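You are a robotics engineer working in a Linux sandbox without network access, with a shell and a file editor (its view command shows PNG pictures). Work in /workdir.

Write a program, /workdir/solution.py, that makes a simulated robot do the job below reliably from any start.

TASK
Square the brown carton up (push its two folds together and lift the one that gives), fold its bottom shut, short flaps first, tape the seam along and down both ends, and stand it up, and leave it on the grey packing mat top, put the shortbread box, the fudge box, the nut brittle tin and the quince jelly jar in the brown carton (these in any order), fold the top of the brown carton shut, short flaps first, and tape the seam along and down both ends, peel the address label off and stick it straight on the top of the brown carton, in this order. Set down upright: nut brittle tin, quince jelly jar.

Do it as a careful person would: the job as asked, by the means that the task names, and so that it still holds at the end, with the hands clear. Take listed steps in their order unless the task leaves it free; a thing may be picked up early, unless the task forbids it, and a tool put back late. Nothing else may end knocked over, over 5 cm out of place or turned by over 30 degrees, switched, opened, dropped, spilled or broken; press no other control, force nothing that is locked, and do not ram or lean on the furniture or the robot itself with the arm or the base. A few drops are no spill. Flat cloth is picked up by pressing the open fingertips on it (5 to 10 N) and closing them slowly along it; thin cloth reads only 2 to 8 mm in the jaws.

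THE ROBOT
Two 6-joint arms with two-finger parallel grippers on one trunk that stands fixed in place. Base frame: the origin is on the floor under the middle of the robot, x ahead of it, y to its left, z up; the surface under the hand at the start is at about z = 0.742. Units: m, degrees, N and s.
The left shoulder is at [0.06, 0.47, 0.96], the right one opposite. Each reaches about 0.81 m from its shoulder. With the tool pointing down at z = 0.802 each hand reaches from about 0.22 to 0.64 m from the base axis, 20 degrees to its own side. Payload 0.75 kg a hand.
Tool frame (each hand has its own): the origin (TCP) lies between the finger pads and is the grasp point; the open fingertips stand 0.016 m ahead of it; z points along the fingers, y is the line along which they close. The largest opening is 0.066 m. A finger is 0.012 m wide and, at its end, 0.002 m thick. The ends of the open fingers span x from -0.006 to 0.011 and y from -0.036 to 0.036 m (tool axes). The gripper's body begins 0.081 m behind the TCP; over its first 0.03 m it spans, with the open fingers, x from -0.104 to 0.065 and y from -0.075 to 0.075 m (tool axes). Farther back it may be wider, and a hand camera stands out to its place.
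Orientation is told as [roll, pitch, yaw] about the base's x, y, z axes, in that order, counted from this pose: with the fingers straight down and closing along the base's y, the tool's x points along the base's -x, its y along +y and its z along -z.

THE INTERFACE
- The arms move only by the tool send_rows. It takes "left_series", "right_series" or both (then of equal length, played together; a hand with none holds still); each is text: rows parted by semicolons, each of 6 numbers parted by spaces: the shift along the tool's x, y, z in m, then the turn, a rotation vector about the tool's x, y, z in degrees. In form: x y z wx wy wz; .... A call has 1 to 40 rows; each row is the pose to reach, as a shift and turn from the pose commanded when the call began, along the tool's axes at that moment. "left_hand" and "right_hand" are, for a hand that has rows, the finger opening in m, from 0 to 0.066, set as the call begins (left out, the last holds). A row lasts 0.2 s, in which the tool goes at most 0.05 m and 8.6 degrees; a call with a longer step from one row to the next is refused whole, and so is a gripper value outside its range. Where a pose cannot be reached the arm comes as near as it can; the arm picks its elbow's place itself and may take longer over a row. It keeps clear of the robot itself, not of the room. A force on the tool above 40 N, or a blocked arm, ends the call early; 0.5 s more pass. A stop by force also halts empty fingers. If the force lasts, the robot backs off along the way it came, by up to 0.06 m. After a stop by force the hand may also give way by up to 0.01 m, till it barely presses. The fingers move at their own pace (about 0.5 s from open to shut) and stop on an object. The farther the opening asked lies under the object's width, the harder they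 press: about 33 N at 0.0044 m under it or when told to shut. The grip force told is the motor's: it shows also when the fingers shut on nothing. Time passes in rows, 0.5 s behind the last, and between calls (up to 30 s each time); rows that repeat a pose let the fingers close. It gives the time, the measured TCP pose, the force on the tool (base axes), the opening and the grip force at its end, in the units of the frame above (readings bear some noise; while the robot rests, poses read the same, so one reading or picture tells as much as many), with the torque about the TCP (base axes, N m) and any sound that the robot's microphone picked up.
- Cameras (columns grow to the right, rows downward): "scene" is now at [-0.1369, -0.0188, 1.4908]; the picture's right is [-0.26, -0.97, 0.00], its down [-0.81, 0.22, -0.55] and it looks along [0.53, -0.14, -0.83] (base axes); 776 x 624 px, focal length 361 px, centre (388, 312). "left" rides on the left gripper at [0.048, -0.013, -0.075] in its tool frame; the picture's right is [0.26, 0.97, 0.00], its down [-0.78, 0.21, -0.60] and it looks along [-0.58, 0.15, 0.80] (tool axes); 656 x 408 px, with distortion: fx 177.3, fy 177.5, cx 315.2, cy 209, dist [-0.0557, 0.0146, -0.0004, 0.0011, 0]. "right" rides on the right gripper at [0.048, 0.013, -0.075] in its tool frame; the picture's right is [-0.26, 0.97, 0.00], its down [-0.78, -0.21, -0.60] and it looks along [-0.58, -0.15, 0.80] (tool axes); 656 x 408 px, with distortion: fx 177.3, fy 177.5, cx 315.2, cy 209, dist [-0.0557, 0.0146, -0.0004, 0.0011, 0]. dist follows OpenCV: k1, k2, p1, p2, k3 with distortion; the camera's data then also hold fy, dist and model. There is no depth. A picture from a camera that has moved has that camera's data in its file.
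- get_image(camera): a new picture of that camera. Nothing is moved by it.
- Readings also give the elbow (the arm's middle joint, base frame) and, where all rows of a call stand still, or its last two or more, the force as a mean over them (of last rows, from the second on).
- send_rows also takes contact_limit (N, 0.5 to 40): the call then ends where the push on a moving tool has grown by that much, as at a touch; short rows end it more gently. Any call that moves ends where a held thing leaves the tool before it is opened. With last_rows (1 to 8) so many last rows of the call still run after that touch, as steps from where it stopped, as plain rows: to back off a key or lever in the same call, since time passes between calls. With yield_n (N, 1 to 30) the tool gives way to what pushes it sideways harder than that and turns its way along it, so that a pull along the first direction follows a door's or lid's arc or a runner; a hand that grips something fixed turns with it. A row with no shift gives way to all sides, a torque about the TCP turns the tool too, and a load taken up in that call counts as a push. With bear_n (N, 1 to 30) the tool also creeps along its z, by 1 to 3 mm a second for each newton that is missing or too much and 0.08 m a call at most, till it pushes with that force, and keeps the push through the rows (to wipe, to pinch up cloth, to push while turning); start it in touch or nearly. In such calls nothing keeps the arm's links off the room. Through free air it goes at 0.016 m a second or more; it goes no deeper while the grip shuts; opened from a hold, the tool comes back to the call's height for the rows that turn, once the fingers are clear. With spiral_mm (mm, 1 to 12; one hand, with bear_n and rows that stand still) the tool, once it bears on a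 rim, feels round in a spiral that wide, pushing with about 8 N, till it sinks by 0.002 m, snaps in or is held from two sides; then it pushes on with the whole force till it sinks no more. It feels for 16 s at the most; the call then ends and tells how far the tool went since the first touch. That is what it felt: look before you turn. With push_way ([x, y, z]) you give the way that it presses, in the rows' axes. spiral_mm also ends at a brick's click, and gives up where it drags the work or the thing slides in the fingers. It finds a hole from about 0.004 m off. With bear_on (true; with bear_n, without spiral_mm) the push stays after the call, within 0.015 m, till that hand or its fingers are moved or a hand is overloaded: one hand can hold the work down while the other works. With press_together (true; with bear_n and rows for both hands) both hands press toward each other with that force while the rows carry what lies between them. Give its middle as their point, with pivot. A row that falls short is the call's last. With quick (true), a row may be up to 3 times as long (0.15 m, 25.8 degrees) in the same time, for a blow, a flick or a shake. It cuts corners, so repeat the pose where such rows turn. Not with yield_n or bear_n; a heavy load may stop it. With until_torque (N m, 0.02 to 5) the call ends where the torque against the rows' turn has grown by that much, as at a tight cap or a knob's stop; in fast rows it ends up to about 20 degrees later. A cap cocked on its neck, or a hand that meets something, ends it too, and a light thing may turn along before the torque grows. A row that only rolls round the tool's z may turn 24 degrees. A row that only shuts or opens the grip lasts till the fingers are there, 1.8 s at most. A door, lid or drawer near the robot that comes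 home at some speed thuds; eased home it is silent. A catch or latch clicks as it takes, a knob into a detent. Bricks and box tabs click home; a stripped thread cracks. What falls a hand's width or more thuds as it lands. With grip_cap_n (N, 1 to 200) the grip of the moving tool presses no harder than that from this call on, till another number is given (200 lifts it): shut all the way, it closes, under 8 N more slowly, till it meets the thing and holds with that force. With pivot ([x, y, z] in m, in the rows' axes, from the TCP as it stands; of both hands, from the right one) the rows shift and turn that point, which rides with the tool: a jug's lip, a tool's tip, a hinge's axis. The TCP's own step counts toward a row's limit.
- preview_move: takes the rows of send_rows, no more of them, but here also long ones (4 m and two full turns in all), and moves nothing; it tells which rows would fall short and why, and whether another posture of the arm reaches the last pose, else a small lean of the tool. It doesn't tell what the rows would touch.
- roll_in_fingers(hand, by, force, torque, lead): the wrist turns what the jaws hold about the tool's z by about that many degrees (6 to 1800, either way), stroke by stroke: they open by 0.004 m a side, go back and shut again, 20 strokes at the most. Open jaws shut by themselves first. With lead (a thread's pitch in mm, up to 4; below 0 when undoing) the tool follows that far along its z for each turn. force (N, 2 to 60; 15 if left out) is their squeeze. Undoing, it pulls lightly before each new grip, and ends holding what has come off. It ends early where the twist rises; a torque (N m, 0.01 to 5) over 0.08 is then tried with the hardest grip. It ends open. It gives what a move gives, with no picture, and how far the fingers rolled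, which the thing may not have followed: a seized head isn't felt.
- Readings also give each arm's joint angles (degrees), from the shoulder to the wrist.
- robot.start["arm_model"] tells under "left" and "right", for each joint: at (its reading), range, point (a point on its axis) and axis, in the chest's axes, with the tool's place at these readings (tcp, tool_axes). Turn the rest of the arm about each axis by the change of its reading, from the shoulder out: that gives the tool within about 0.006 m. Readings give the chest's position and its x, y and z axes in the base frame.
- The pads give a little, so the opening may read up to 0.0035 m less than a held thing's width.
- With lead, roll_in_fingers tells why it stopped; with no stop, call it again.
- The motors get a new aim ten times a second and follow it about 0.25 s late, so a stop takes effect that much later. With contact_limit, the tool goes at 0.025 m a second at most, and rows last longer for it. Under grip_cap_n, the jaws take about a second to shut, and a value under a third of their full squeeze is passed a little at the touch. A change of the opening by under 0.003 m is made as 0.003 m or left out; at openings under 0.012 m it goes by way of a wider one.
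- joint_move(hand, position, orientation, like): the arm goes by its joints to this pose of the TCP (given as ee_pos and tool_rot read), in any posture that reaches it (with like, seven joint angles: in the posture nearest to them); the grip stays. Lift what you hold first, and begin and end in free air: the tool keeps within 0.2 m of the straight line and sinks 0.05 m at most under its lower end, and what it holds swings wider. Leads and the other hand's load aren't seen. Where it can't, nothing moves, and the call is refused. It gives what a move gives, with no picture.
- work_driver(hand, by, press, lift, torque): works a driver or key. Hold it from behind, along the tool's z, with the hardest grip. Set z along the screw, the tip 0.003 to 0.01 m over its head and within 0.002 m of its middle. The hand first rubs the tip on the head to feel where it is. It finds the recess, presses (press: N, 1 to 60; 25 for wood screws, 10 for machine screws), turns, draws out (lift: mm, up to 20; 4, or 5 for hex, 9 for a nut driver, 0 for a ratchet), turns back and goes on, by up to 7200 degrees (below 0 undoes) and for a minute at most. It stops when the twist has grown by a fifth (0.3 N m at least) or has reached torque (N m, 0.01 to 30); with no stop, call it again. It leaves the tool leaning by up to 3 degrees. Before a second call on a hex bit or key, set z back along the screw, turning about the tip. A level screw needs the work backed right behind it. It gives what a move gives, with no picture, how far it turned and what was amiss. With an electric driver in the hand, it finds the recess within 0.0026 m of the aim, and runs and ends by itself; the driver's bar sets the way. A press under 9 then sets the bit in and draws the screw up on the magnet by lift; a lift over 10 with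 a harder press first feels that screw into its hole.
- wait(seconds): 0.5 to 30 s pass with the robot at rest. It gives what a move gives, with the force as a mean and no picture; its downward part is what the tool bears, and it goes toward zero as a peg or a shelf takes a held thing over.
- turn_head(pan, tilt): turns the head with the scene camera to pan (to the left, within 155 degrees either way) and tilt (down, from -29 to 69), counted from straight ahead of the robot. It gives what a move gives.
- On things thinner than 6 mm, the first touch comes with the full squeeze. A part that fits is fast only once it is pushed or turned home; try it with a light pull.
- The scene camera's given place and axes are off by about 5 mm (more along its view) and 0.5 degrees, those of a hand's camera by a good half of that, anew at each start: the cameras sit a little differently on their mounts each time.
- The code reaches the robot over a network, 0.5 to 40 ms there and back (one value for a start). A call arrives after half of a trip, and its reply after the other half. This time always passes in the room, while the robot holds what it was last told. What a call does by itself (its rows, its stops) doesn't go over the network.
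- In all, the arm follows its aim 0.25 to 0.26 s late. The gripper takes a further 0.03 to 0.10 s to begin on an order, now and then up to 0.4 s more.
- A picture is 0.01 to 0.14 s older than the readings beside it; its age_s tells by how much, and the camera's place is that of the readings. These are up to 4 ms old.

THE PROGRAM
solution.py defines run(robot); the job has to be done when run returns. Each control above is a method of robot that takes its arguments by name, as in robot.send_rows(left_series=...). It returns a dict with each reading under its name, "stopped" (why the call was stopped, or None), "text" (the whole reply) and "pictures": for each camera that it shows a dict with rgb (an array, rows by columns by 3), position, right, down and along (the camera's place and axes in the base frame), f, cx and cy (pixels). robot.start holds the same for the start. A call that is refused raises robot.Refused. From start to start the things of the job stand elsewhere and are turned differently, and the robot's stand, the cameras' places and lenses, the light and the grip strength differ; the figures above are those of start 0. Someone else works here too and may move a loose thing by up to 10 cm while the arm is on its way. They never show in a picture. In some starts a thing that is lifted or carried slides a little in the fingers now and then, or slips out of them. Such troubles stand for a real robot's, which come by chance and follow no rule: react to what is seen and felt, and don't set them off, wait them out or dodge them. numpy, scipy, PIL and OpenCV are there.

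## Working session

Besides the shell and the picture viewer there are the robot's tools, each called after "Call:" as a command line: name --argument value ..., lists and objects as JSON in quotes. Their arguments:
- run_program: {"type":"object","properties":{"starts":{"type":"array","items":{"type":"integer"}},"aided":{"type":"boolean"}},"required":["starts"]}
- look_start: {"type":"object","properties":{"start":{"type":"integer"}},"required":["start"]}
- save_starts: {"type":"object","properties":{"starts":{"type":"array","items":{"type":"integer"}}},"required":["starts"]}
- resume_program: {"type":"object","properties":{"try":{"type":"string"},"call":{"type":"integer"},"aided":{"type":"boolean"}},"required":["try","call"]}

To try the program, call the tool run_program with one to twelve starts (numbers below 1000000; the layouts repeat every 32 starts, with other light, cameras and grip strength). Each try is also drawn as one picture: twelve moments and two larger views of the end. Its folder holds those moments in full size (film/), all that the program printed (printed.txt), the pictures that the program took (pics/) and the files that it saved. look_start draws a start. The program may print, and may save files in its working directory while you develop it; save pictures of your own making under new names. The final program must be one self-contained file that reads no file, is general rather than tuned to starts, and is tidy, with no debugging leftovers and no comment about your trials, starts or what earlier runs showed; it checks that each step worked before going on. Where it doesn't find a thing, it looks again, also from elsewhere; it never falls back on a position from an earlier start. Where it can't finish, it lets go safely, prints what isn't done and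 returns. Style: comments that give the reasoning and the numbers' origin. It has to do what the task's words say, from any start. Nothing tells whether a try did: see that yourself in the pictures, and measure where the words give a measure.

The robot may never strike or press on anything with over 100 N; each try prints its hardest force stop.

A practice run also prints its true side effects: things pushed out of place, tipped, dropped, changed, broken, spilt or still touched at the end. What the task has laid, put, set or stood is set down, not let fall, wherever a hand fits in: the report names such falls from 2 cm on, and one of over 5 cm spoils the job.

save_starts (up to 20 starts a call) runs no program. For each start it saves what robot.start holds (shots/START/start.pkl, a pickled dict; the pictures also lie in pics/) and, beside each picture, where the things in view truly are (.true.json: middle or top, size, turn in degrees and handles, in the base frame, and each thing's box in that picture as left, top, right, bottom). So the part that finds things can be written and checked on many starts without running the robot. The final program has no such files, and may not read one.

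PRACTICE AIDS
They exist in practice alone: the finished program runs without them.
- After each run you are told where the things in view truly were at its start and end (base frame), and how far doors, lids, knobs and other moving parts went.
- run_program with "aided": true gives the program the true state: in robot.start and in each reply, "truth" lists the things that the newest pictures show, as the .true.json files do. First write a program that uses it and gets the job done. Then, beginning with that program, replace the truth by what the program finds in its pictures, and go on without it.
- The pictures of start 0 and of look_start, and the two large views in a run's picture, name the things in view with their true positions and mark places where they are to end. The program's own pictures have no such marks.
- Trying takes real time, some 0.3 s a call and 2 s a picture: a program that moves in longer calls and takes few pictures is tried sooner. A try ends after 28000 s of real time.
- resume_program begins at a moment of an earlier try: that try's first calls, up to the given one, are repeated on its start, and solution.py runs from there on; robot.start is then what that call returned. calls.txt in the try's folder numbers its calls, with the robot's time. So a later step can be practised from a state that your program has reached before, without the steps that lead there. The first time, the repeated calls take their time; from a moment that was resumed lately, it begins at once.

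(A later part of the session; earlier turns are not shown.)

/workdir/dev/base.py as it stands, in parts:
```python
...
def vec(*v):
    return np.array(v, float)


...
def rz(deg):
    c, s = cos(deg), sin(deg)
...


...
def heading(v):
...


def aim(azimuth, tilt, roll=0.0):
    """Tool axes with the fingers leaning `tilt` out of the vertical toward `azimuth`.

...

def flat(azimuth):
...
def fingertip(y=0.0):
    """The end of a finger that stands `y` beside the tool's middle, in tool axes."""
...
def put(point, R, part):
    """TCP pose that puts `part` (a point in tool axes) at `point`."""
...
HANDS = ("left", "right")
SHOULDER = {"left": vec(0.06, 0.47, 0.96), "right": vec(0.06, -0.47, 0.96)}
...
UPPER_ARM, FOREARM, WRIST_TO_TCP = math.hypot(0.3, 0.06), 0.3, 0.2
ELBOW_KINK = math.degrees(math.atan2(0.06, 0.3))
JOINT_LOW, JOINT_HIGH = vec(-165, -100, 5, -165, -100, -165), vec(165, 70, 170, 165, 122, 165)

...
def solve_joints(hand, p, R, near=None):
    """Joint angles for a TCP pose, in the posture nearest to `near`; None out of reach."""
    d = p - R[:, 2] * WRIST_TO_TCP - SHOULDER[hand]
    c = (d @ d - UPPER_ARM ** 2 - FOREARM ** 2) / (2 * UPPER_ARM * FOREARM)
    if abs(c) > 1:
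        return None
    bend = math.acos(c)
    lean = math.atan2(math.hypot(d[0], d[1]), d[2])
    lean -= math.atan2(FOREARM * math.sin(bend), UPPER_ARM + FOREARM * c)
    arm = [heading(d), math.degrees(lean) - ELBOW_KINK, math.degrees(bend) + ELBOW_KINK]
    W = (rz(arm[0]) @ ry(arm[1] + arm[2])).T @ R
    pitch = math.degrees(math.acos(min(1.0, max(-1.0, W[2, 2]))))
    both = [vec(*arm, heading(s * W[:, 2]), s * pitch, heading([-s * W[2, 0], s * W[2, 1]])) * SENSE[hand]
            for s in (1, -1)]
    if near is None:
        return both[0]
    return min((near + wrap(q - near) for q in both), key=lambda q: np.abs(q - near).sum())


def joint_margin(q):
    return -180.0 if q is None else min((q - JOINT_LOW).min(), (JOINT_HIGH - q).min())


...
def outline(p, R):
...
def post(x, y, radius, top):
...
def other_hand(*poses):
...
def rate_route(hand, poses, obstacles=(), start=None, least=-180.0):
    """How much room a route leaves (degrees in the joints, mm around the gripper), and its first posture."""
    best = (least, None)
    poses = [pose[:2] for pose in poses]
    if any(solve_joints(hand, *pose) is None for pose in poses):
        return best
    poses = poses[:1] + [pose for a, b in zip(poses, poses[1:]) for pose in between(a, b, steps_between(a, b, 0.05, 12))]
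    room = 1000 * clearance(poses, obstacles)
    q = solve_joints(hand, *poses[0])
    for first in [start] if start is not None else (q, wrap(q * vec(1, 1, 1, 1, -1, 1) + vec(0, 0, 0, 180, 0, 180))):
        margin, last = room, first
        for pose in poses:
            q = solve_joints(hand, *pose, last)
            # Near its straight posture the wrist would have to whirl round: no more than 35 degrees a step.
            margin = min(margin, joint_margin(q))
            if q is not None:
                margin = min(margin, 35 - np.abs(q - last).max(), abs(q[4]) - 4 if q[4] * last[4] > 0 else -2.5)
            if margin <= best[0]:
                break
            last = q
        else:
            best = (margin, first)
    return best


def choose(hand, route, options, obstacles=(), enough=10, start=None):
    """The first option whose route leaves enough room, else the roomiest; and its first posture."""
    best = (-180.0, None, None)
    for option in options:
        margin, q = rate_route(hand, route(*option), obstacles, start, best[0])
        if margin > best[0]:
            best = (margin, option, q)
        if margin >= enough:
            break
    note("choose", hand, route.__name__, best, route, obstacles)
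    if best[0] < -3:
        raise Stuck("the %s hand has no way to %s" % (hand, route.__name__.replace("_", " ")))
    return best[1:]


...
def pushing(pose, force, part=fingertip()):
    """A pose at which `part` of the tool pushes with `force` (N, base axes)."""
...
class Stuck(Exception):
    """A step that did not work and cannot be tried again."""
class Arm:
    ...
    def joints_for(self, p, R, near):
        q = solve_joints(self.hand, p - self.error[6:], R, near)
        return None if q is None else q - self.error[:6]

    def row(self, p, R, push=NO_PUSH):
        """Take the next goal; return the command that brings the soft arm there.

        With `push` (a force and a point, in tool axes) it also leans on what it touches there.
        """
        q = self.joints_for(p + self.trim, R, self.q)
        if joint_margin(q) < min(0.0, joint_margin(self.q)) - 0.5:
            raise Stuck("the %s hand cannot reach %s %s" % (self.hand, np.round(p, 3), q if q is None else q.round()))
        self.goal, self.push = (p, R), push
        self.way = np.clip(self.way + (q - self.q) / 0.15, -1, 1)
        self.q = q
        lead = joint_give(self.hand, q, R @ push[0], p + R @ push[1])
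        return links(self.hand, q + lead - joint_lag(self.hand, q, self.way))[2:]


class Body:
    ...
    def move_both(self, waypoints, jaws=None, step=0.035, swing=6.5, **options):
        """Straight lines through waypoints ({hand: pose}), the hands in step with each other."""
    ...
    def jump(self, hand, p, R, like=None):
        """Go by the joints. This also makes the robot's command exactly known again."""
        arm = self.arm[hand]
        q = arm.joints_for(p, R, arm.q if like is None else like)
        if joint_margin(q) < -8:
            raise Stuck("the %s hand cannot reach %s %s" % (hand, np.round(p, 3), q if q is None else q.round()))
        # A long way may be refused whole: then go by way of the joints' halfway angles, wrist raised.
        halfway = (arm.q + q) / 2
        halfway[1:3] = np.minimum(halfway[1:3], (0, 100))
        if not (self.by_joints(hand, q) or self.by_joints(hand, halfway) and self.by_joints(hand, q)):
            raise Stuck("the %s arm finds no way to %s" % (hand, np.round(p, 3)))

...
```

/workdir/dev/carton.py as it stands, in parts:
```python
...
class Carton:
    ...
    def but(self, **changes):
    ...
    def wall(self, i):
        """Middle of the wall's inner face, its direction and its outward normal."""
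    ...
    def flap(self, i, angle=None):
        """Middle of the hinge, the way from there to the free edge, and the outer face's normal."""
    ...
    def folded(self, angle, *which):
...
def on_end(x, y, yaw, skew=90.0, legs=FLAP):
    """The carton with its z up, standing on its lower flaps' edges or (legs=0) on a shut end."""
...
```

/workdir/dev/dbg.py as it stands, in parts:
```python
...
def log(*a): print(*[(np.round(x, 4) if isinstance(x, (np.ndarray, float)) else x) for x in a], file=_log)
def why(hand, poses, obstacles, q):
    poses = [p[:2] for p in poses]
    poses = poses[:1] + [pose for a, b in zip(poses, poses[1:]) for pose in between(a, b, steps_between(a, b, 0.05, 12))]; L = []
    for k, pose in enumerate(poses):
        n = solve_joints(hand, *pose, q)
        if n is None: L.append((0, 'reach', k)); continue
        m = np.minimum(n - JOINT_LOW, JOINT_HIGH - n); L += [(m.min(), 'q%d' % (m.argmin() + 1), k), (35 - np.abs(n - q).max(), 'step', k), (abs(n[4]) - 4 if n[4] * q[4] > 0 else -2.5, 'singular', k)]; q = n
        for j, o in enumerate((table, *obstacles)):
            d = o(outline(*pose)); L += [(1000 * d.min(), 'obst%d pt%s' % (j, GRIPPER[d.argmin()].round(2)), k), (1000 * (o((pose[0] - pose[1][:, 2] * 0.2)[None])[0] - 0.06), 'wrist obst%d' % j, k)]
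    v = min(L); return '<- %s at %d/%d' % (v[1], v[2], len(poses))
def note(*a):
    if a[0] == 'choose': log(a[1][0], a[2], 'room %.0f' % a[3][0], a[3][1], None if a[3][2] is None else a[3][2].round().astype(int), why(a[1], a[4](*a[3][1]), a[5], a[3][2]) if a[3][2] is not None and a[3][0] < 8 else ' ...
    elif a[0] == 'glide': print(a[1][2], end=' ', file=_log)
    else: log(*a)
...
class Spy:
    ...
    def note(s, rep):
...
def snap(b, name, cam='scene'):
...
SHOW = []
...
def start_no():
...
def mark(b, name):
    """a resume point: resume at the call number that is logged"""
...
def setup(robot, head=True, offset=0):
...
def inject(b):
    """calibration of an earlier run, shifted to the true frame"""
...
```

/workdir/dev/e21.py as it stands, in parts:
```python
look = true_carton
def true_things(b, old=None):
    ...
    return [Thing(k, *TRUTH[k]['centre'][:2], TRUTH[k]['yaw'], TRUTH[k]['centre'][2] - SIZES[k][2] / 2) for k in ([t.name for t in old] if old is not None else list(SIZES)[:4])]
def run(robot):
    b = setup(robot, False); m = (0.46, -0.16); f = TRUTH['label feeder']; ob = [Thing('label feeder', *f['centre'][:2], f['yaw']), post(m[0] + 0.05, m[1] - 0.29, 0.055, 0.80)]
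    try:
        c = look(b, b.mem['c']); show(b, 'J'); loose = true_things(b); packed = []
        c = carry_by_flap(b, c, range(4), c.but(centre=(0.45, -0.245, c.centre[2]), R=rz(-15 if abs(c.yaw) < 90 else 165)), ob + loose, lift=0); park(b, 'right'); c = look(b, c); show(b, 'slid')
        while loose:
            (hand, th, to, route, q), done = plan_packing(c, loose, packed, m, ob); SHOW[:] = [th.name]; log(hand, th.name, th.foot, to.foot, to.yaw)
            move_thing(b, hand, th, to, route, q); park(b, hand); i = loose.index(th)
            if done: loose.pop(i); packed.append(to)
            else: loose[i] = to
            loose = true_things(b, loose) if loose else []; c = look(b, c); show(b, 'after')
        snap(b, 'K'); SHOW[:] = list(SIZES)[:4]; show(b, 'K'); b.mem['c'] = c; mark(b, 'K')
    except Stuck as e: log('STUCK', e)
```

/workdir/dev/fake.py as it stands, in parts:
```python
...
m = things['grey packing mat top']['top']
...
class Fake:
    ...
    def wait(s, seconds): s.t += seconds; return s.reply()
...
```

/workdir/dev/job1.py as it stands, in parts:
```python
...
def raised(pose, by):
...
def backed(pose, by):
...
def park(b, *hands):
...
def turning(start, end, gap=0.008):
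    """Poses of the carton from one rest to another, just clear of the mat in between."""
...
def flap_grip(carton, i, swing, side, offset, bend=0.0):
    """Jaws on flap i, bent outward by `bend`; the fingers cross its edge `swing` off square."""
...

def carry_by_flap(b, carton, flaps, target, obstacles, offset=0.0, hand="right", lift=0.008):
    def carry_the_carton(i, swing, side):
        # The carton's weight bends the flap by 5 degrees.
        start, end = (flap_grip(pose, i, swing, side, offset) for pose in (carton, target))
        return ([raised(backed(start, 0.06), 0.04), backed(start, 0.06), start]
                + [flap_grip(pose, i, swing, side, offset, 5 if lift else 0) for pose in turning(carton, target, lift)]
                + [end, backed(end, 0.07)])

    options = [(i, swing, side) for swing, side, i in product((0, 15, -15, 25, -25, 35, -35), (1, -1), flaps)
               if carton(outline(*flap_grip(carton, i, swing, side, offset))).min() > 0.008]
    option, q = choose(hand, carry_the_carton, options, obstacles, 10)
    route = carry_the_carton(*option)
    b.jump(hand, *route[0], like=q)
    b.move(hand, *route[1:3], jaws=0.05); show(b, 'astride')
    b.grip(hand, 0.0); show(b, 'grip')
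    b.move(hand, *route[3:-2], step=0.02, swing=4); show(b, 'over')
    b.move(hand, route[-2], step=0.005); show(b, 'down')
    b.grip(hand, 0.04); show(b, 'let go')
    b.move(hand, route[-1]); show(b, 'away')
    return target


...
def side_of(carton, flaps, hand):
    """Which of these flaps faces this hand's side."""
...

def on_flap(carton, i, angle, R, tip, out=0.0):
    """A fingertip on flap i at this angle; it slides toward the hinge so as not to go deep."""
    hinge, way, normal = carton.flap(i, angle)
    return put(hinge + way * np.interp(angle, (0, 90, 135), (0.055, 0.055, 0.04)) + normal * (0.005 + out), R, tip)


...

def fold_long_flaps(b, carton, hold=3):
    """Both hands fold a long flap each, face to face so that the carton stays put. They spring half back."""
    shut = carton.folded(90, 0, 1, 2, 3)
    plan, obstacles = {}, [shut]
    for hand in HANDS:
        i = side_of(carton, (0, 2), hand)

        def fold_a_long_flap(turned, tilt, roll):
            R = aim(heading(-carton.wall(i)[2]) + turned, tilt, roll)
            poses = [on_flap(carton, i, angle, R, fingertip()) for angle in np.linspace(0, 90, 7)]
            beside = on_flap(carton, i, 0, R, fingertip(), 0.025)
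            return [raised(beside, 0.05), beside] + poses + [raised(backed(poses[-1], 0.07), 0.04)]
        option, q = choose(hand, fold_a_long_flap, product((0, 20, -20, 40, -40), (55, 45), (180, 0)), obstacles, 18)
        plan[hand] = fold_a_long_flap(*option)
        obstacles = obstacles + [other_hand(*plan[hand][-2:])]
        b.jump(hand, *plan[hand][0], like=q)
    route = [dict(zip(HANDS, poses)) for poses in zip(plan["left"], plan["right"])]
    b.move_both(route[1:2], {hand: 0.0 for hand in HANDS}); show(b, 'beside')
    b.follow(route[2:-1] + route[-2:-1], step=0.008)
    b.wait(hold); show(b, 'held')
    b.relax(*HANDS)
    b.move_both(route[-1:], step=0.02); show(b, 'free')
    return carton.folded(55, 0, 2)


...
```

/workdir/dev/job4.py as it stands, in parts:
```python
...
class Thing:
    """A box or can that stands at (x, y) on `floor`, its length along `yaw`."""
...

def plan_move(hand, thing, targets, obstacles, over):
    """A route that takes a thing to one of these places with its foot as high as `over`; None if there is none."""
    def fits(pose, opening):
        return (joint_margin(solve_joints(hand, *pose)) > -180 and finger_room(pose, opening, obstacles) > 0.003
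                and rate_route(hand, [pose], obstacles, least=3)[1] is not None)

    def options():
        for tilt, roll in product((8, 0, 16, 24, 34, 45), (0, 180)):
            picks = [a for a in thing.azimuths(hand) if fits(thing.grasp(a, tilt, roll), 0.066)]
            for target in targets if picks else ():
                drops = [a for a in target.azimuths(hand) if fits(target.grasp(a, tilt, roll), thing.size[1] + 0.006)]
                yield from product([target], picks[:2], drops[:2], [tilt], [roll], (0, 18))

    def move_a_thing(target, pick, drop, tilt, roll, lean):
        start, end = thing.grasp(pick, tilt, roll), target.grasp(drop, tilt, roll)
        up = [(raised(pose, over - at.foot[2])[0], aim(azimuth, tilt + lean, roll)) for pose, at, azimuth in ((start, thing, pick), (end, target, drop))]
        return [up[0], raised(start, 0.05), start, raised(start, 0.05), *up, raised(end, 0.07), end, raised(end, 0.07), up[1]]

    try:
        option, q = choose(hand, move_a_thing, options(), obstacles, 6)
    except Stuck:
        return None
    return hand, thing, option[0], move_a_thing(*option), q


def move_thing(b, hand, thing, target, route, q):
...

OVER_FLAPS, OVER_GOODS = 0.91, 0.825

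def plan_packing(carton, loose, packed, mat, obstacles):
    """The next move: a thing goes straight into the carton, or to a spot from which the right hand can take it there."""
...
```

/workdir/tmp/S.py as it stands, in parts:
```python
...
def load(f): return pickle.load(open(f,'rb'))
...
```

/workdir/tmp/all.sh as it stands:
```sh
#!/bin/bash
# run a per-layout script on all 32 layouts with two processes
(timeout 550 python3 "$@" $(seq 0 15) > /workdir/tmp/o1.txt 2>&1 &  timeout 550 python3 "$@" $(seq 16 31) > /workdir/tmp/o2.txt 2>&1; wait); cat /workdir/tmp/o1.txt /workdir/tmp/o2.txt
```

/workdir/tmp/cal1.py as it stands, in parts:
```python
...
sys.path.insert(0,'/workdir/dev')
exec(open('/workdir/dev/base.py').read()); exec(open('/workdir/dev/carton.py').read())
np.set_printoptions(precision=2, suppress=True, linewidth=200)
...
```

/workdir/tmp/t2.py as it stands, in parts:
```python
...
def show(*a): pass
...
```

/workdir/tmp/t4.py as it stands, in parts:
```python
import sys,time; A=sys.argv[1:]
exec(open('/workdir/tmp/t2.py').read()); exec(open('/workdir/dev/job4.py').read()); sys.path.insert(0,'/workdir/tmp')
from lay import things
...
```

Call:
resume_program --try "056_start4" --call 426 --aided true

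```text
start 4: the program crashed; ended at 538 s after 1 calls; force stops 0; side effects: none; picture: runs/057_start4/film.png
truly, at the start (base frame, m): grey packing mat top top [0.46, -0.16, 0.741], turned -90.0 degrees; shortbread box middle [0.419, 0.221, 0.76], turned -85.0 degrees; brown carton inside top [0.415, -0.085, 0.82], turned -90.0 degrees; fudge box middle [0.31, 0.113, 0.758], turned 94.0 degrees; nut brittle tin middle [0.491, 0.116, 0.771], turned -117.0 degrees; quince jelly jar middle [0.486, 0.243, 0.769], turned -96.0 degrees; address label middle [0.58, 0.15, 0.815], turned -90.0 degrees; brown carton left bottom flap middle [0.375, -0.05, 0.75], turned to 0.0 degrees (shut 90.0, open 0.0); brown carton front bottom flap middle [0.371, -0.085, 0.743], turned to 0.0 degrees (shut 90.0, open 0.0); brown carton back bottom flap middle [0.371, -0.235, 0.752], turned to 0.0 degrees (shut 90.0, open 0.0); brown carton left wall middle [0.46, -0.05, 0.75], turned to 2.0 degrees (shut 90.0, open 0.0); brown carton back wall middle [0.46, -0.235, 0.752], turned to 178.0 degrees (shut 90.0, open 0.0); label feeder middle [0.606, 0.15, 0.777], turned -90.0 degrees; brown carton left top flap middle [0.545, -0.05, 0.75], turned to 0.0 degrees (shut 90.0, open 0.0); brown carton front top flap middle [0.549, -0.085, 0.743], turned to 0.0 degrees (shut 90.0, open 0.0)
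truly, at the end (base frame, m): brown carton middle [0.413, -0.213, 0.794], turned 159.0 degrees; grey packing mat top top [0.46, -0.16, 0.741], turned -90.0 degrees; shortbread box middle [0.419, 0.221, 0.76], turned -85.0 degrees; brown carton inside top [0.441, -0.141, 0.749], turned 159.0 degrees; fudge box middle [0.31, 0.113, 0.758], turned 94.0 degrees; nut brittle tin middle [0.491, 0.116, 0.771], turned -117.0 degrees; quince jelly jar middle [0.486, 0.243, 0.769], turned -96.0 degrees; address label middle [0.58, 0.15, 0.815], turned -90.0 degrees; brown carton front top flap middle [0.402, -0.241, 0.868], turned to -52.3 degrees (shut 90.0, open 0.0); red tape gun middle [0.485, -0.47, 0.769], turned 25.0 degrees; brown carton right top flap middle [0.306, -0.09, 0.863], turned to -53.7 degrees (shut 90.0, open 0.0); brown carton left top flap middle [0.573, -0.192, 0.863], turned to -55.0 degrees (shut 90.0, open 0.0); brown carton right wall middle [0.335, -0.1, 0.794], turned to 88.8 degrees (shut 90.0, open 0.0); brown carton front bottom flap middle [0.427, -0.177, 0.743], turned to 90.2 degrees (shut 90.0, open 0.0); brown carton left wall middle [0.544, -0.181, 0.794], turned to 88.8 degrees (shut 90.0, open 0.0); yellow dot key middle [0.321, -0.755, 0.749], turned 0.0 degrees
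truly, parts that move: brown carton left bottom flap turns from 90 (shut) to 0 (open) degrees: 0 at the start, 0 to 98.8 on the way, 98.7 at the end; brown carton front bottom flap turns from 90 (shut) to 0 (open) degrees: 0 at the start, 0 to 90.4 on the way, 90.2 at the end; brown carton back bottom flap turns from 90 (shut) to 0 (open) degrees: 0 at the start, 0 to 90.8 on the way, 90.6 at the end; brown carton left wall turns from 90 (shut) to 0 (open) degrees: 2 at the start, 2 to 88.8 on the way, 88.8 at the end; brown carton back wall turns from 90 (shut) to 0 (open) degrees: 178 at the start, 91.2 to 178 on the way, 91.2 at the end; brown carton left top flap turns from 90 (shut) to 0 (open) degrees: 0 at the start, -103.7 to 0.1 on the way, -55 at the end; brown carton front top flap turns from 90 (shut) to 0 (open) degrees: 0 at the start, -98.1 to 0.8 on the way, -52.3 at the end; brown carton right top flap turns from 90 (shut) to 0 (open) degrees: 1.1 at the start, -100.8 to 1.1 on the way, -53.7 at the end
Traceback (most recent call last):
  File "solution.py", line 1337, in run
    b = setup(robot, False); m = (0.46, -0.16); f = TRUTH['label feeder']; ob = [Thing('label feeder', *f['centre'][:2], f['yaw']), post(m[0] + 0.05, m[1] - 0.29, 0.055, 0.80)]
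                                                    ~~~~~^^^^^^^^^^^^^^^^
KeyError: 'label feeder'
```

```bash
cd /workdir && ./lg 150 230 | grep -v 'room -'
```

```text
== runs/057_start4
resumed /workdir/runs/056_start4/mark_J.pkl
```

```bash
cd /workdir && cat >> dev/dbg.py <<'EOF'
def static():
    import json
    return {t['name']: t for f in sorted(glob.glob('/workdir/shots/%d/pics/*.true.json' % (start_no() % 32))) for t in json.load(open(f))['things']}
def true_feeder():
    f = static()['address label']; return Thing('label feeder', *(vec(*f['centre']) + 0.026 * flat(f['yaw'] + 90))[:2], f['yaw'])
EOF
sed -i "s/f = TRUTH\['label feeder'\]; ob = \[Thing('label feeder', \*f\['centre'\]\[:2\], f\['yaw'\]), /ob = [true_feeder(), /" dev/e21.py && ./mk job1 job2 job3 job4 e21 && MARK=J python3 dev/fake.py 4
```

```text
fake 4 ok: calls 70 time 124
```

Call:
resume_program --try "056_start4" --call 426 --aided true

```text
start 4: the program ran to its end; ended at 648 s after 78 calls; force stops 0; side effects: parcel brittle is still touched; picture: runs/058_start4/film.png
truly, at the start (base frame, m): grey packing mat top top [0.46, -0.16, 0.741], turned -90.0 degrees; shortbread box middle [0.419, 0.221, 0.76], turned -85.0 degrees; brown carton inside top [0.415, -0.085, 0.82], turned -90.0 degrees; fudge box middle [0.31, 0.113, 0.758], turned 94.0 degrees; nut brittle tin middle [0.491, 0.116, 0.771], turned -117.0 degrees; quince jelly jar middle [0.486, 0.243, 0.769], turned -96.0 degrees; address label middle [0.58, 0.15, 0.815], turned -90.0 degrees; brown carton left bottom flap middle [0.375, -0.05, 0.75], turned to 0.0 degrees (shut 90.0, open 0.0); brown carton front bottom flap middle [0.371, -0.085, 0.743], turned to 0.0 degrees (shut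 90.0, open 0.0); brown carton back bottom flap middle [0.371, -0.235, 0.752], turned to 0.0 degrees (shut 90.0, open 0.0); brown carton left wall middle [0.46, -0.05, 0.75], turned to 2.0 degrees (shut 90.0, open 0.0); brown carton back wall middle [0.46, -0.235, 0.752], turned to 178.0 degrees (shut 90.0, open 0.0); label feeder middle [0.606, 0.15, 0.777], turned -90.0 degrees; brown carton left top flap middle [0.545, -0.05, 0.75], turned to 0.0 degrees (shut 90.0, open 0.0); brown carton front top flap middle [0.549, -0.085, 0.743], turned to 0.0 degrees (shut 90.0, open 0.0)
truly, at the end (base frame, m): brown carton middle [0.43, -0.318, 0.794], turned 165.0 degrees; shortbread box middle [0.389, -0.227, 0.769], turned -107.0 degrees; brown carton inside top [0.45, -0.243, 0.749], turned 165.0 degrees; fudge box middle [0.513, -0.254, 0.767], turned 76.0 degrees; nut brittle tin middle [0.492, 0.115, 0.771], turned -117.0 degrees; quince jelly jar middle [0.319, -0.008, 0.77], turned -129.0 degrees; address label middle [0.58, 0.15, 0.815], turned -90.0 degrees; label feeder middle [0.606, 0.15, 0.777], turned -90.0 degrees; brown carton back top flap middle [0.475, -0.139, 0.867], turned to -53.9 degrees (shut 90.0, open 0.0); brown carton back wall middle [0.467, -0.168, 0.794], turned to 91.2 degrees (shut 90.0, open 0.0); brown carton back bottom flap middle [0.457, -0.205, 0.743], turned to 90.0 degrees (shut 90.0, open 0.0); brown carton right bottom flap middle [0.378, -0.223, 0.747], turned to 89.7 degrees (shut 90.0, open 0.0); brown carton right wall middle [0.34, -0.214, 0.794], turned to 88.8 degrees (shut 90.0, open 0.0); brown carton right top flap middle [0.311, -0.207, 0.863], turned to -53.5 degrees (shut 90.0, open 0.0); brown carton left bottom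 flap middle [0.519, -0.263, 0.747], turned to 89.7 degrees (shut 90.0, open 0.0); brown carton left wall middle [0.557, -0.272, 0.794], turned to 88.8 degrees (shut 90.0, open 0.0)
truly, parts that move: brown carton left bottom flap turns from 90 (shut) to 0 (open) degrees: 0 at the start, 0 to 98.6 on the way, 89.7 at the end; brown carton front bottom flap turns from 90 (shut) to 0 (open) degrees: 0 at the start, 0 to 90.2 on the way, 90 at the end; brown carton back bottom flap turns from 90 (shut) to 0 (open) degrees: 0 at the start, 0 to 90.6 on the way, 90 at the end; brown carton left wall turns from 90 (shut) to 0 (open) degrees: 2 at the start, 2 to 88.8 on the way, 88.8 at the end; brown carton back wall turns from 90 (shut) to 0 (open) degrees: 178 at the start, 91.2 to 178 on the way, 91.2 at the end; brown carton left top flap turns from 90 (shut) to 0 (open) degrees: 0 at the start, -55 to 0 on the way, -54.9 at the end; brown carton front top flap turns from 90 (shut) to 0 (open) degrees: 0 at the start, -107.8 to 0 on the way, -58.3 at the end; brown carton right top flap turns from 90 (shut) to 0 (open) degrees: -53.7 at the start, -54 to -53.1 on the way, -53.5 at the end
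```

```bash
cd /workdir && ./lg 150 230 | grep -v 'room -'
```

```text
== runs/058_start4
#10 away c[.448 -.243 .794] yaw165 zt180 sk89 f90,101,91,99,-52,-53,-54,-55 | l e[0 -1 -6] F[2 -2 1] w0 r e[0 1 2] F[1 0 -4] w40
#12 slid c[.448 -.242 .794] yaw165 zt180 sk89 f90,101,91,99,-52,-53,-54,-55 | l e[0 -1 -6] F[2 -1 0] w0 r e[-1 1 -9] F[0 1 -3] w40
r move_a_thing room 8 (<<run_path>.Thing object at 0x7fba783739b0>, 94.0, 75.11173433626985, 24, 180, 0) [63 48 40 13 71 147] <- obst1 pt[-.04 -.02 -.12] at 23/28
right fudge box [.31 .113 .74] [.5119 -.2594 .749] 75.1117
#17 above c[.448 -.243 .794] yaw165 zt180 sk89 f90,101,91,99,-52,-53,-54,-55 box[.31, .113, .758] y94 t0 | l e[0 -1 -5] F[2 -2 0] w0 r e[0 -1 -3] F[3 8 0] w66
#19 grip c[.448 -.243 .794] yaw165 zt180 sk89 f90,101,91,99,-52,-53,-54,-55 box[.313, .113, .758] y94 t0 | l e[0 -1 -5] F[1 -1 0] w0 r e[2 -1 -1] F[1 2 5] w49
#20 over c[.448 -.242 .794] yaw165 zt180 sk89 f90,101,91,99,-52,-53,-54,-55 box[.511, -.257, .843] y75 t11 | l e[0 -1 -5] F[1 -1 0] w0 r e[1 0 1] F[0 -1 2] w49
#22 down c[.447 -.245 .797] yaw165 zt178 sk89 f90,101,90,90,-106,-53,-54,-55 box[.514, -.253, .776] y75 t12 | l e[-1 0 -5] F[1 0 0] w0 r e[4 4 7] F[0 2 9] w49
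#24 free c[.449 -.243 .794] yaw165 zt180 sk89 f90,101,90,90,-58,-53,-54,-55 box[.513, -.254, .767] y76 t0 | l e[-1 0 -5] F[0 -1 0] w0 r e[1 0 3] F[1 0 -4] w57
#27 after c[.449 -.243 .794] yaw165 zt180 sk89 f90,101,90,90,-58,-53,-54,-55 box[.513, -.254, .767] y76 t0 | l e[-1 0 -5] F[1 -1 0] w0 r e[1 1 -3] F[4 1 2] w57
r move_a_thing room 14 (<<run_path>.Thing object at 0x7fba657494d0>, 75.52411099675425, 75.00455798557434, 0, 0, 0) [61 37 56 0 87 -15] 
r move_a_thing room 14 (<<run_path>.Thing object at 0x7fba655751d0>, 105.52411099675425, 75.00455798557434, 0, 0, 0) [61 37 56 0 87 -45] 
r move_a_thing room 14 (<<run_path>.Thing object at 0x7fba655751d0>, 76.80502093753785, 75.00455798557434, 0, 0, 0) [62 44 44 0 92 -15] 
r move_a_thing room 14 (<<run_path>.Thing object at 0x7fba655751d0>, 106.80502093753785, 75.00455798557434, 0, 0, 0) [62 44 44 0 92 -45] 
r move_a_thing room 10 (<<run_path>.Thing object at 0x7fba655751d0>, 74.13319054886293, 75.00455798557434, 0, 0, 0) [59 32 65 0 83 -15] 
r move_a_thing room 9 (<<run_path>.Thing object at 0x7fba655751d0>, 77.98733465206146, 75.00455798557434, 0, 0, 0) [63 54 25 0 101 -15] 
r move_a_thing room 9 (<<run_path>.Thing object at 0x7fba655751d0>, 107.98733465206146, 75.00455798557434, 0, 0, 0) [63 54 25 0 101 -45] 
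r move_a_thing room 4 (<<run_path>.Thing object at 0x7fba655751d0>, 79.08111442895358, 75.00455798557434, 0, 0, 18) [62 39 54 5 69 -18] <- q2 at 5/26
r move_a_thing room 4 (<<run_path>.Thing object at 0x7fba655751d0>, 109.08111442895358, 75.00455798557434, 0, 0, 18) [60 44 45 14 79 -51] <- q2 at 5/26
r move_a_thing room 5 (<<run_path>.Thing object at 0x7fba655751d0>, 43.21908490701659, 75.00455798557434, 0, 0, 0) [58 41 50 0 90 15] <- obst1 pt[.02 -.08 -.11] at 5/24
r move_a_thing room 14 (<<run_path>.Thing object at 0x7fba655751d0>, 74.56027561935689, 75.00455798557434, 0, 0, 0) [60 48 36 0 96 -15] 
r move_a_thing room 14 (<<run_path>.Thing object at 0x7fba655751d0>, 104.56027561935689, 75.00455798557434, 0, 0, 0) [60 48 36 0 96 -45] 
r move_a_thing room 14 (<<run_path>.Thing object at 0x7fba655751d0>, 44.56027561935689, 75.00455798557434, 0, 0, 0) [60 48 36 0 96 15] 
r move_a_thing room 4 (<<run_path>.Thing object at 0x7fba655751d0>, 41.768288932020646, 75.00455798557434, 0, 0, 0) [57 35 60 0 85 15] <- obst1 pt[.02 -.08 -.08] at 4/23
r move_a_thing room 3 (<<run_path>.Thing object at 0x7fba655751d0>, 80.09523119190482, 75.00455798557434, 16, 180, 18) [62 34 68 14 46 155] <- obst1 pt[-.11 -.02 -.13] at 21/26
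r move_a_thing room 3 (<<run_path>.Thing object at 0x7fba655751d0>, 110.09523119190482, 75.00455798557434, 16, 180, 18) [57 42 54 30 65 119] <- obst1 pt[-.11 -.02 -.13] at 21/26
r move_a_thing room 8 (<<run_path>.Thing object at 0x7fba655751d0>, 75.80251395393553, 75.00455798557434, 0, 0, 18) [59 36 59 6 67 -18] 
r move_a_thing room 8 (<<run_path>.Thing object at 0x7fba655751d0>, 105.80251395393553, 75.00455798557434, 0, 0, 18) [56 41 51 14 77 -52] 
r move_a_thing room 8 (<<run_path>.Thing object at 0x7fba655751d0>, 45.80251395393553, 75.00455798557434, 0, 0, 18) [63 36 59 -6 67 18] 
r move_a_thing room 3 (<<run_path>.Thing object at 0x7fba655751d0>, 76.9553130520252, 75.00455798557434, 16, 180, 18) [59 32 73 15 44 154] <- obst1 pt[-.11 -.02 -.13] at 20/25
r move_a_thing room 3 (<<run_path>.Thing object at 0x7fba655751d0>, 106.9553130520252, 75.00455798557434, 16, 180, 0) [58 51 32 12 86 131] <- obst1 pt[-.11 -.02 -.13] at 20/25
r move_a_thing room 3 (<<run_path>.Thing object at 0x7fba655751d0>, 81.03751102542181, 75.00455798557434, 16, 180, 18) [63 39 59 13 50 156] <- q6 at 3/27
r move_a_thing room 9 (<<run_path>.Thing object at 0x7fba655751d0>, 41.02345596374314, 75.00455798557434, 0, 0, 0) [56 45 41 0 93 15] 
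r move_a_thing room 3 (<<run_path>.Thing object at 0x7fba655751d0>, 78.02715656635625, 75.00455798557434, 16, 180, 18) [60 36 64 14 48 155] <- obst1 pt[-.11 -.02 -.13] at 21/26
r move_a_thing room 3 (<<run_path>.Thing object at 0x7fba655751d0>, 108.02715656635625, 75.00455798557434, 16, 180, 18) [55 45 48 29 68 120] <- obst1 pt[-.11 -.02 -.13] at 21/26
r move_a_thing room 11 (<<run_path>.Thing object at 0x7fba655751d0>, 72.41429264608558, 75.00455798557434, 0, 0, 18) [56 34 63 6 66 -18] 
r move_a_thing room 11 (<<run_path>.Thing object at 0x7fba655751d0>, 102.41429264608558, 75.00455798557434, 0, 0, 18) [53 39 55 14 75 -52] 
r move_a_thing room 11 (<<run_path>.Thing object at 0x7fba655751d0>, 42.41429264608559, 75.00455798557434, 0, 0, 18) [59 34 63 -6 66 18] 
r move_a_thing room 3 (<<run_path>.Thing object at 0x7fba655751d0>, 73.7069610040798, 75.00455798557434, 16, 180, 18) [55 30 76 15 43 154] <- obst1 pt[-.11 -.02 -.13] at 20/25
r move_a_thing room 3 (<<run_path>.Thing object at 0x7fba655751d0>, 74.91031376122334, 75.00455798557434, 16, 180, 18) [57 34 68 14 46 155] <- obst1 pt[-.11 -.02 -.13] at 20/25
r move_a_thing room 3 (<<run_path>.Thing object at 0x7fba655751d0>, 104.91031376122334, 75.00455798557434, 16, 180, 18) [52 42 53 30 66 119] <- obst1 pt[-.11 -.02 -.13] at 20/25
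r move_a_thing room 12 (<<run_path>.Thing object at 0x7fba657494d0>, 60.52411099675425, -62.13727771692347, 8, 0, 0) [61 30 66 0 76 0] 
l move_a_thing room 17 (<<run_path>.Thing object at 0x7fba65575a50>, -28.05154039297196, -61.557071375636646, 8, 0, 0) [28 26 90 0 56 0] 
left quince jelly jar [.486 .243 .74] [.32 -.01 .74] 60.5241
#32 above c[.449 -.243 .794] yaw165 zt180 sk89 f90,101,90,90,-58,-53,-54,-55 jar[.486, .243, .769] y-96 t0 | l e[2 0 2] F[0 0 -4] w66 r e[1 1 -4] F[1 0 1] w57
#34 grip c[.449 -.243 .794] yaw165 zt180 sk89 f90,101,90,90,-58,-53,-54,-55 jar[.486, .243, .769] y-96 t0 | l e[0 0 3] F[-3 1 4] w47 r e[1 1 -4] F[2 0 1] w57
#38 over c[.448 -.243 .794] yaw165 zt180 sk89 f90,101,90,90,-58,-53,-54,-55 jar[.319, -.009, .834] y-129 t1 | l e[0 1 -1] F[3 -6 -3] w47 r e[0 1 -4] F[1 0 1] w57
STOP 40 stopped in row 7 (left hand): the force on the tool changed by as much as was asked; the commanded pose now li
#40 down c[.448 -.243 .794] yaw165 zt180 sk89 f90,101,90,90,-58,-53,-54,-55 jar[.319, -.008, .771] y-129 t0 | l e[0 0 0] F[-2 3 -1] w47 r e[0 1 -4] F[2 0 0] w57
#42 free c[.448 -.243 .794] yaw165 zt180 sk89 f90,101,90,90,-58,-53,-54,-55 jar[.319, -.008, .77] y-129 t0 | l e[1 0 -5] F[1 0 -4] w55 r e[0 1 -4] F[2 0 0] w57
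#45 after c[.449 -.243 .794] yaw165 zt180 sk89 f90,101,90,90,-58,-53,-54,-55 jar[.319, -.008, .77] y-129 t0 | l e[1 -3 -5] F[4 -2 1] w55 r e[0 1 -4] F[1 -1 1] w57
r move_a_thing room 3 (<<run_path>.Thing object at 0x7fba65574d50>, 81.03751102542181, 75.00455798557434, 16, 180, 18) [63 39 59 13 50 156] <- q6 at 3/27
l move_a_thing room 29 (<<run_path>.Thing object at 0x7fba65576ed0>, -85.0, -98.9624889745782, 8, 0, 0) [32 21 101 8 54 -58] 
left shortbread box [.419 .221 .74] [.32 .115 .74] 81.0375
#47 above c[.449 -.243 .794] yaw165 zt180 sk89 f90,101,90,90,-58,-53,-54,-55 box[.419, .221, .76] y-85 t0 | l e[-1 0 -1] F[0 0 1] w66 r e[0 1 -4] F[0 0 0] w57
#49 grip c[.449 -.243 .794] yaw165 zt180 sk89 f90,101,90,90,-58,-53,-54,-55 box[.418, .221, .76] y-85 t0 | l e[-1 0 -1] F[1 -1 5] w44 r e[0 1 -4] F[0 1 0] w57
#51 over c[.448 -.243 .794] yaw165 zt180 sk89 f90,101,90,90,-58,-53,-54,-55 box[.319, .114, .829] y-98 t0 | l e[0 0 -1] F[-4 4 -1] w44 r e[0 1 -4] F[1 0 0] w57
STOP 53 stopped in row 7 (left hand): the force on the tool changed by as much as was asked; the commanded pose now li
#53 down c[.448 -.243 .794] yaw165 zt180 sk89 f90,101,90,90,-58,-53,-54,-55 box[.32, .114, .76] y-98 t0 | l e[0 0 0] F[-2 1 0] w44 r e[0 0 -4] F[1 0 0] w57
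#55 free c[.448 -.243 .794] yaw165 zt180 sk89 f90,101,90,90,-58,-53,-54,-55 box[.32, .114, .76] y-98 t0 | l e[1 0 -4] F[0 -1 -4] w54 r e[0 0 -4] F[-1 0 0] w57
#58 after c[.449 -.243 .794] yaw165 zt180 sk89 f90,101,90,90,-58,-53,-54,-55 box[.32, .114, .76] y-98 t0 | l e[2 -1 -5] F[3 -2 2] w54 r e[0 0 -4] F[1 -1 0] w57
r move_a_thing room 3 (<<run_path>.Thing object at 0x7fba65577850>, 81.99999999999999, 75.00455798557434, 16, 180, 18) [63 39 59 14 50 155] <- obst1 pt[-.11 -.02 -.13] at 21/26
right shortbread box [.32 .114 .74] [.3848 -.226 .749] 75.0046
#61 above c[.448 -.243 .794] yaw165 zt180 sk89 f90,101,90,90,-58,-53,-54,-55 box[.32, .114, .76] y-98 t0 | l e[1 -1 -5] F[3 -1 1] w54 r e[1 0 0] F[-6 -11 1] w66
#63 grip c[.448 -.243 .794] yaw165 zt180 sk89 f90,101,90,90,-58,-53,-54,-55 box[.321, .114, .76] y-98 t0 | l e[1 -1 -5] F[3 -1 0] w54 r e[0 1 -1] F[-4 -9 2] w44
#65 over c[.448 -.243 .794] yaw165 zt180 sk89 f90,101,90,90,-58,-53,-54,-55 box[.39, -.227, .843] y-105 t11 | l e[0 0 -5] F[2 -1 0] w54 r e[0 1 -1] F[-3 -1 0] w44
STOP 67 stopped in row 7 (right hand): the force on the tool changed by as much as was asked; the commanded pose now l
#67 down c[.448 -.243 .794] yaw165 zt180 sk89 f90,90,90,90,-89,-53,-54,-55 box[.39, -.227, .772] y-106 t11 | l e[0 -1 -5] F[0 0 2] w54 r e[0 0 0] F[0 0 4] w44
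#69 free c[.449 -.243 .794] yaw165 zt180 sk89 f90,90,90,90,-58,-53,-54,-55 box[.389, -.227, .769] y-107 t0 | l e[0 0 -5] F[1 1 1] w54 r e[-1 1 -7] F[6 2 0] w54
#72 after c[.449 -.243 .794] yaw165 zt180 sk89 f90,90,90,90,-58,-53,-54,-55 box[.389, -.227, .769] y-107 t0 | l e[0 0 -5] F[0 0 1] w54 r e[-1 1 -8] F[0 1 -3] w54
r move_a_thing room 3 (<<run_path>.Thing object at 0x7fba65574f50>, 53.66570855660137, 123.49717985075083, 45, 0, 0) [54 60 21 0 54 0] <- q2 at 5/26
right nut brittle tin [.491 .116 .74] [.4584 -.2063 .745] 74.9996
#76 above c[.448 -.243 .794] yaw165 zt180 sk89 f90,90,90,90,-58,-53,-54,-55 tin[.491, .116, .771] y-117 t0 | l e[0 0 -5] F[0 0 0] w54 r e[0 0 0] F[-6 -7 -1] w66
#78 grip c[.448 -.243 .794] yaw165 zt180 sk89 f90,90,90,90,-58,-53,-54,-55 tin[.492, .115, .771] y-117 t0 | l e[0 0 -5] F[0 -1 0] w54 r e[0 1 4] F[-3 -4 2] w50
STUCK the right hand cannot reach [.491 .116 .964] None
```

```bash
cd /workdir && python3 - <<'EOF'
s=open('dev/base.py').read()
s=s.replace('''    """Joint angles for a TCP pose, in the posture nearest to `near`; None out of reach."""
    d = p - R[:, 2] * WRIST_TO_TCP - SHOULDER[hand]
    c = (d @ d - UPPER_ARM ** 2 - FOREARM ** 2) / (2 * UPPER_ARM * FOREARM)
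    if abs(c) > 1:
        return None
    bend''','''    """Joint angles for a TCP pose, in the posture nearest to `near`; out of reach, the arm is stretched toward it."""
    d = p - R[:, 2] * WRIST_TO_TCP - SHOULDER[hand]
    c = min(1.0, (d @ d - UPPER_ARM ** 2 - FOREARM ** 2) / (2 * UPPER_ARM * FOREARM))
    bend''')
s=s.replace("vec(-165, -100, 5, -165, -100, -165)","vec(-165, -100, 20, -165, -100, -165)")
s=s.replace('''    return -180.0 if q is None else min((q - JOINT_LOW).min(), (JOINT_HIGH - q).min())
''','''    return min((q - JOINT_LOW).min(), (JOINT_HIGH - q).min())


def overreach(hand, p, R):
    """How far (m) a pose lies beyond the stretched arm."""
    return np.linalg.norm(p - R[:, 2] * WRIST_TO_TCP - SHOULDER[hand]) - UPPER_ARM - FOREARM
''')
s=s.replace("    if any(solve_joints(hand, *pose) is None for pose in poses):","    if any(overreach(hand, *pose) > 0 for pose in poses):")
s=s.replace('''            margin = min(margin, joint_margin(q))
            if q is not None:
                margin = min(margin, 35 - np.abs(q - last).max(), abs(q[4]) - 4 if q[4] * last[4] > 0 else -2.5)
''','''            margin = min(margin, joint_margin(q), 35 - np.abs(q - last).max(), abs(q[4]) - 4 if q[4] * last[4] > 0 else -2.5)
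''')
s=s.replace('''        q = solve_joints(self.hand, p - self.error[6:], R, near)
        return None if q is None else q - self.error[:6]
''','''        return solve_joints(self.hand, p - self.error[6:], R, near) - self.error[:6]
''')
s=s.replace('''        if joint_margin(q) < min(0.0, joint_margin(self.q)) - 0.5:
            raise Stuck("the %s hand cannot reach %s %s" % (self.hand, np.round(p, 3), q if q is None else q.round()))
''','''        if joint_margin(q) < -12 or overreach(self.hand, p, R) > 0.02:
            raise Stuck("the %s hand cannot reach %s %s" % (self.hand, np.round(p, 3), q.round()))
        q = q.clip(np.minimum(JOINT_LOW, self.q), np.maximum(JOINT_HIGH, self.q))
''')
s=s.replace('''        if joint_margin(q) < -8:
            raise Stuck("the %s hand cannot reach %s %s" % (hand, np.round(p, 3), q if q is None else q.round()))
''','''        if joint_margin(q) < -12 or overreach(hand, p, R) > 0.02:
            raise Stuck("the %s hand cannot reach %s %s" % (hand, np.round(p, 3), q.round()))
''')
s=s.replace("def choose(hand, route, options, obstacles=(), enough=10, start=None):","def choose(hand, route, options, obstacles=(), enough=10, least=-3, start=None):")
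s=s.replace("    if best[0] < -3:","    if best[0] < least:")
open('dev/base.py','w').write(s)
s=open('dev/job4.py').read()
s=s.replace("joint_margin(solve_joints(hand, *pose)) > -180 and","overreach(hand, *pose) < 0 and")
s=s.replace("obstacles, 6)","obstacles, 8, 1)")
s=s.replace("for tilt, roll in product((8, 0, 16, 24, 34, 45), (0, 180)):","for tilt, roll in product(tilts, (0, 180)):")
s=s.replace("def plan_move(hand, thing, targets, obstacles, over):","def plan_move(hand, thing, targets, obstacles, over, tilts):")
s=s.replace("OVER_FLAPS, OVER_GOODS = 0.91, 0.825","INTO_CARTON, ON_TABLE = (0.91, (8, 0, 16, 24)), (0.825, (8, 20, 32, 45))")
s=s.replace("OVER_FLAPS","*INTO_CARTON").replace("OVER_GOODS","*ON_TABLE")
open('dev/job4.py','w').write(s)
s=open('dev/dbg.py').read()
s=s.replace("    if a[0] == 'choose': log(","    if a[0] == 'choose' and a[2] in QUIET: pass\n    elif a[0] == 'choose': log(").replace("def note(*a):","QUIET = {'move_a_thing'}\ndef note(*a):")
s=s.replace("        if n is None: L.append((0, 'reach', k)); continue\n","")
open('dev/dbg.py','w').write(s)
s=open('dev/e21.py').read()
s=s.replace("        c = carry_by_flap","        if c.centre[1] > -0.2: c = carry_by_flap")
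open('dev/e21.py','w').write(s)
EOF
tmp/all.sh tmp/t4.py 0 -0.25 -15 | grep STUCK; cat runs/058_start4/calls.txt | awk 'NR>425' | cut -c1-60 | tail -12
```

```text
8 [0.46, -0.21] 5s fud:R9 sho:L22(0.32,-0.01) sho:R15 jel:L22(0.32,-0.01) jel:R23 STUCK bri
29 [0.46, -0.26] 3s fud:R11 sho:R3 jel:R9 STUCK bri
493 633.9 s send_rows
494 635.0 s send_rows
495 637.4 s send_rows
496 639.5 s joint_move
497 639.5 s get_image
498 639.5 s get_image
499 642.1 s joint_move
500 643.8 s send_rows
501 644.5 s send_rows
502 645.2 s send_rows
503 646.5 s send_rows
504 648.1 s send_rows
```

```bash
cd /workdir && python3 - <<'EOF'
s=open('dev/job1.py').read()
a=s.index('def on_flap'); z=s.index('def fold_long_flaps')
s=s[:a]+'''def on_flap(carton, i, angle, R, tip, out=0.0, push=False):
    """A fingertip on flap i at this angle; it slides toward the hinge so as not to go deep."""
    hinge, way, normal = carton.flap(i, angle)
    lever = np.interp(angle, (0, 90, 135), (0.058, 0.055, 0.045))
    pose = put(hinge + way * lever + normal * (0.005 + out), R, tip)
    return pushing(pose, -normal * flap_torque(i, angle - carton.flaps[i]) / lever) if push else pose


def flap_torque(i, bend):
    """What a flap's hinge resists with (N m), as felt: stiff for 25 degrees, then yielding."""
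    return np.sign(bend) * np.interp(abs(bend), (0, 25, 100), (0, 0.22, 0.4)) * (1.45, 1.0)[i % 2]


def fold_short_flaps(b, carton, hold, over, obstacles=()):
    plan, obstacles = {}, [carton.folded(135, 1, 3), *obstacles]
    for hand in HANDS:
        i = side_of(carton, (1, 3), hand)
        first = carton.flaps[i]

        def fold_a_short_flap(last, turned, roll):
            def at(angle, out=0.0, push=False):
                R = aim(heading(-carton.wall(i)[2]) + turned, np.interp(angle, (-55, 0, 40, 120), (72, 55, 55, last)), roll)
                return on_flap(carton, i, angle, R, fingertip(), out, push)
            away = backed(at(first, 0.012), 0.04)
            return ([raised(away, 0.06), away, at(first, 0.012)] + [at(angle, push=True) for angle in np.linspace(first, over, 11)]
                    + [at(min(over, 90) - 15, 0.005), raised(backed(at(min(over, 90) - 15), 0.05), 0.03)])
        option, q = choose(hand, fold_a_short_flap, product((30, 40), (0, 12, -12), (180, 0)), obstacles, 8)
        plan[hand] = fold_a_short_flap(*option)
        obstacles = obstacles + [other_hand(*[pose[:2] for pose in plan[hand][-4:]])]
        b.jump(hand, *plan[hand][0], like=q)
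    route = [dict(zip(HANDS, poses)) for poses in zip(plan["left"], plan["right"])]
    b.move_both(route[1:3], {hand: 0.04 for hand in HANDS}); show(b, 'beside')
    for w in route[3:-2]:
        b.move_both([w], step=0.008); show(b, 'fold')
    snap(b, 'over')
    b.wait(hold); show(b, 'held')
    b.move_both(route[-2:], step=0.02); show(b, 'free')
    return carton.folded(0.57 * over, 1, 3)


'''+s[z:]
open('dev/job1.py','w').write(s)
s=open('dev/e21.py').read()
s=s[:s.index('def run')]+'''def run(robot):
    b = setup(robot, False, 498); inject(b); m = (0.46, -0.16); ob = [true_feeder(), post(m[0] + 0.05, m[1] - 0.29, 0.055, 0.80)]
    try:
        if FAKE: park(b, *HANDS)
        c = look(b, on_end(0.449, -0.243, -15, legs=0).folded(-54, 0, 1, 2, 3)); show(b, 'J'); loose = true_things(b); loose, packed = loose[:2], loose[2:]
        while loose:
            (hand, th, to, route, q), done = plan_packing(c, loose, packed, m, ob); SHOW[:] = [th.name]; log(hand, th.name, th.foot, to.foot, to.yaw)
            move_thing(b, hand, th, to, route, q); park(b, hand); i = loose.index(th)
            if done: loose.pop(i); packed.append(to)
            else: loose[i] = to
            loose = true_things(b, loose) if loose else []; c = look(b, c); show(b, 'after')
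        snap(b, 'K'); SHOW[:] = []; b.mem['c'] = c; mark(b, 'K')
        c = carry_by_flap(b, c, range(4), c.but(centre=(0.44, -0.14, c.centre[2]), R=rz(-98)), ob, lift=0); park(b, 'right'); c = look(b, c); show(b, 'turned'); b.mem['c'] = c; mark(b, 'L0')
        c = fold_short_flaps(b, c, 1, 134, ob); park(b, *HANDS); c = look(b, c); show(b, 'L1'); b.mem['c'] = c; mark(b, 'L1')
    except Stuck as e: log('STUCK', e)
'''
open('dev/e22.py','w').write(s)
EOF
./mk job1 job2 job3 job4 e22 && python3 dev/fake.py 4; grep -v '^#' tmp/fake/log.txt | cut -c1-170 | tail -20
```

```text
fake 4 ok: calls 72 time 118
left nut brittle tin [0.491 0.116 0.74 ] [ 0.32 -0.01  0.74] 60.5241
right nut brittle tin [ 0.32 -0.01  0.74] [ 0.4423 -0.2681  0.745 ] 75.0
left quince jelly jar [0.486 0.243 0.74 ] [ 0.32 -0.01  0.74] 60.5241
right quince jelly jar [ 0.32 -0.01  0.74] [ 0.4588 -0.2063  0.745 ] 75.0
MARK K call 544
r carry_the_carton room -2 (0, -25, 1) [ -14   23   99 -132  -94  155] <- step at 10/16
MARK L0 call 553
l fold_a_short_flap room 14 (30, 12, 180) [27 30 99 95 54 54] 
r fold_a_short_flap room 25 (30, 0, 180) [-14  16 124  74  79  40] 
MARK L1 call 573
```

```bash
cd /workdir && python3 - <<'EOF'
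s=open('dev/job1.py').read()
a=s.index('def carry_by_flap'); z=s.index('    option, q = choose(hand, carry_the_carton')
s=s[:a]+'''def carry_by_flap(b, carton, flaps, target, obstacles, offset=0.0, hand="right", lift=0.008):
    def carry_the_carton(i, swing, side, bend):
        # The carton's weight bends the flap by 5 degrees.
        start, end = (flap_grip(pose, i, swing, side, offset, bend) for pose in (carton, target))
        return ([raised(backed(start, 0.06), 0.04), backed(start, 0.06), start]
                + [flap_grip(pose, i, swing, side, offset, 5 if lift else bend) for pose in turning(carton, target, lift)]
                + [end, backed(end, 0.07)])

    options = [(i, swing, side, bend) for swing, bend, side, i in product((0, 15, -15, 25, -25, 35, -35), (0,) if lift else (0, -18), (1, -1), flaps)
               if carton(outline(*flap_grip(carton, i, swing, side, offset, bend))).min() > 0.008]
'''+s[z:]
open('dev/job1.py','w').write(s)
EOF
./mk job1 job2 job3 job4 e22 && python3 dev/fake.py 4; grep -v '^#' tmp/fake/log.txt | cut -c1-170 | tail -5
```

```text
fake 4 ok: calls 72 time 118
r carry_the_carton room -2 (0, -25, 1, 0) [ -14   23   99 -132  -94  155] <- step at 10/16
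MARK L0 call 553
l fold_a_short_flap room 14 (30, 12, 180) [27 30 99 95 54 54] 
r fold_a_short_flap room 25 (30, 0, 180) [-14  16 124  74  79  40] 
MARK L1 call 573
```

```bash
cd /workdir && sed -i 's/(0,) if lift else (0, -18), (1, -1), flaps)/(0,) if lift else (0, 20, -20), (1, -1), flaps)/' dev/job1.py && ./mk job1 job2 job3 job4 e22 && python3 dev/fake.py 4; grep -v '^#' tmp/fake/log.txt | cut -c1-170 | tail -5
```

```text
fake 4 ok: calls 72 time 118
r carry_the_carton room -2 (0, -25, 1, 0) [ -14   23   99 -132  -94  155] <- step at 10/16
MARK L0 call 553
l fold_a_short_flap room 14 (30, 12, 180) [27 30 99 95 54 54] 
r fold_a_short_flap room 25 (30, 0, 180) [-14  16 124  74  79  40] 
MARK L1 call 573
```

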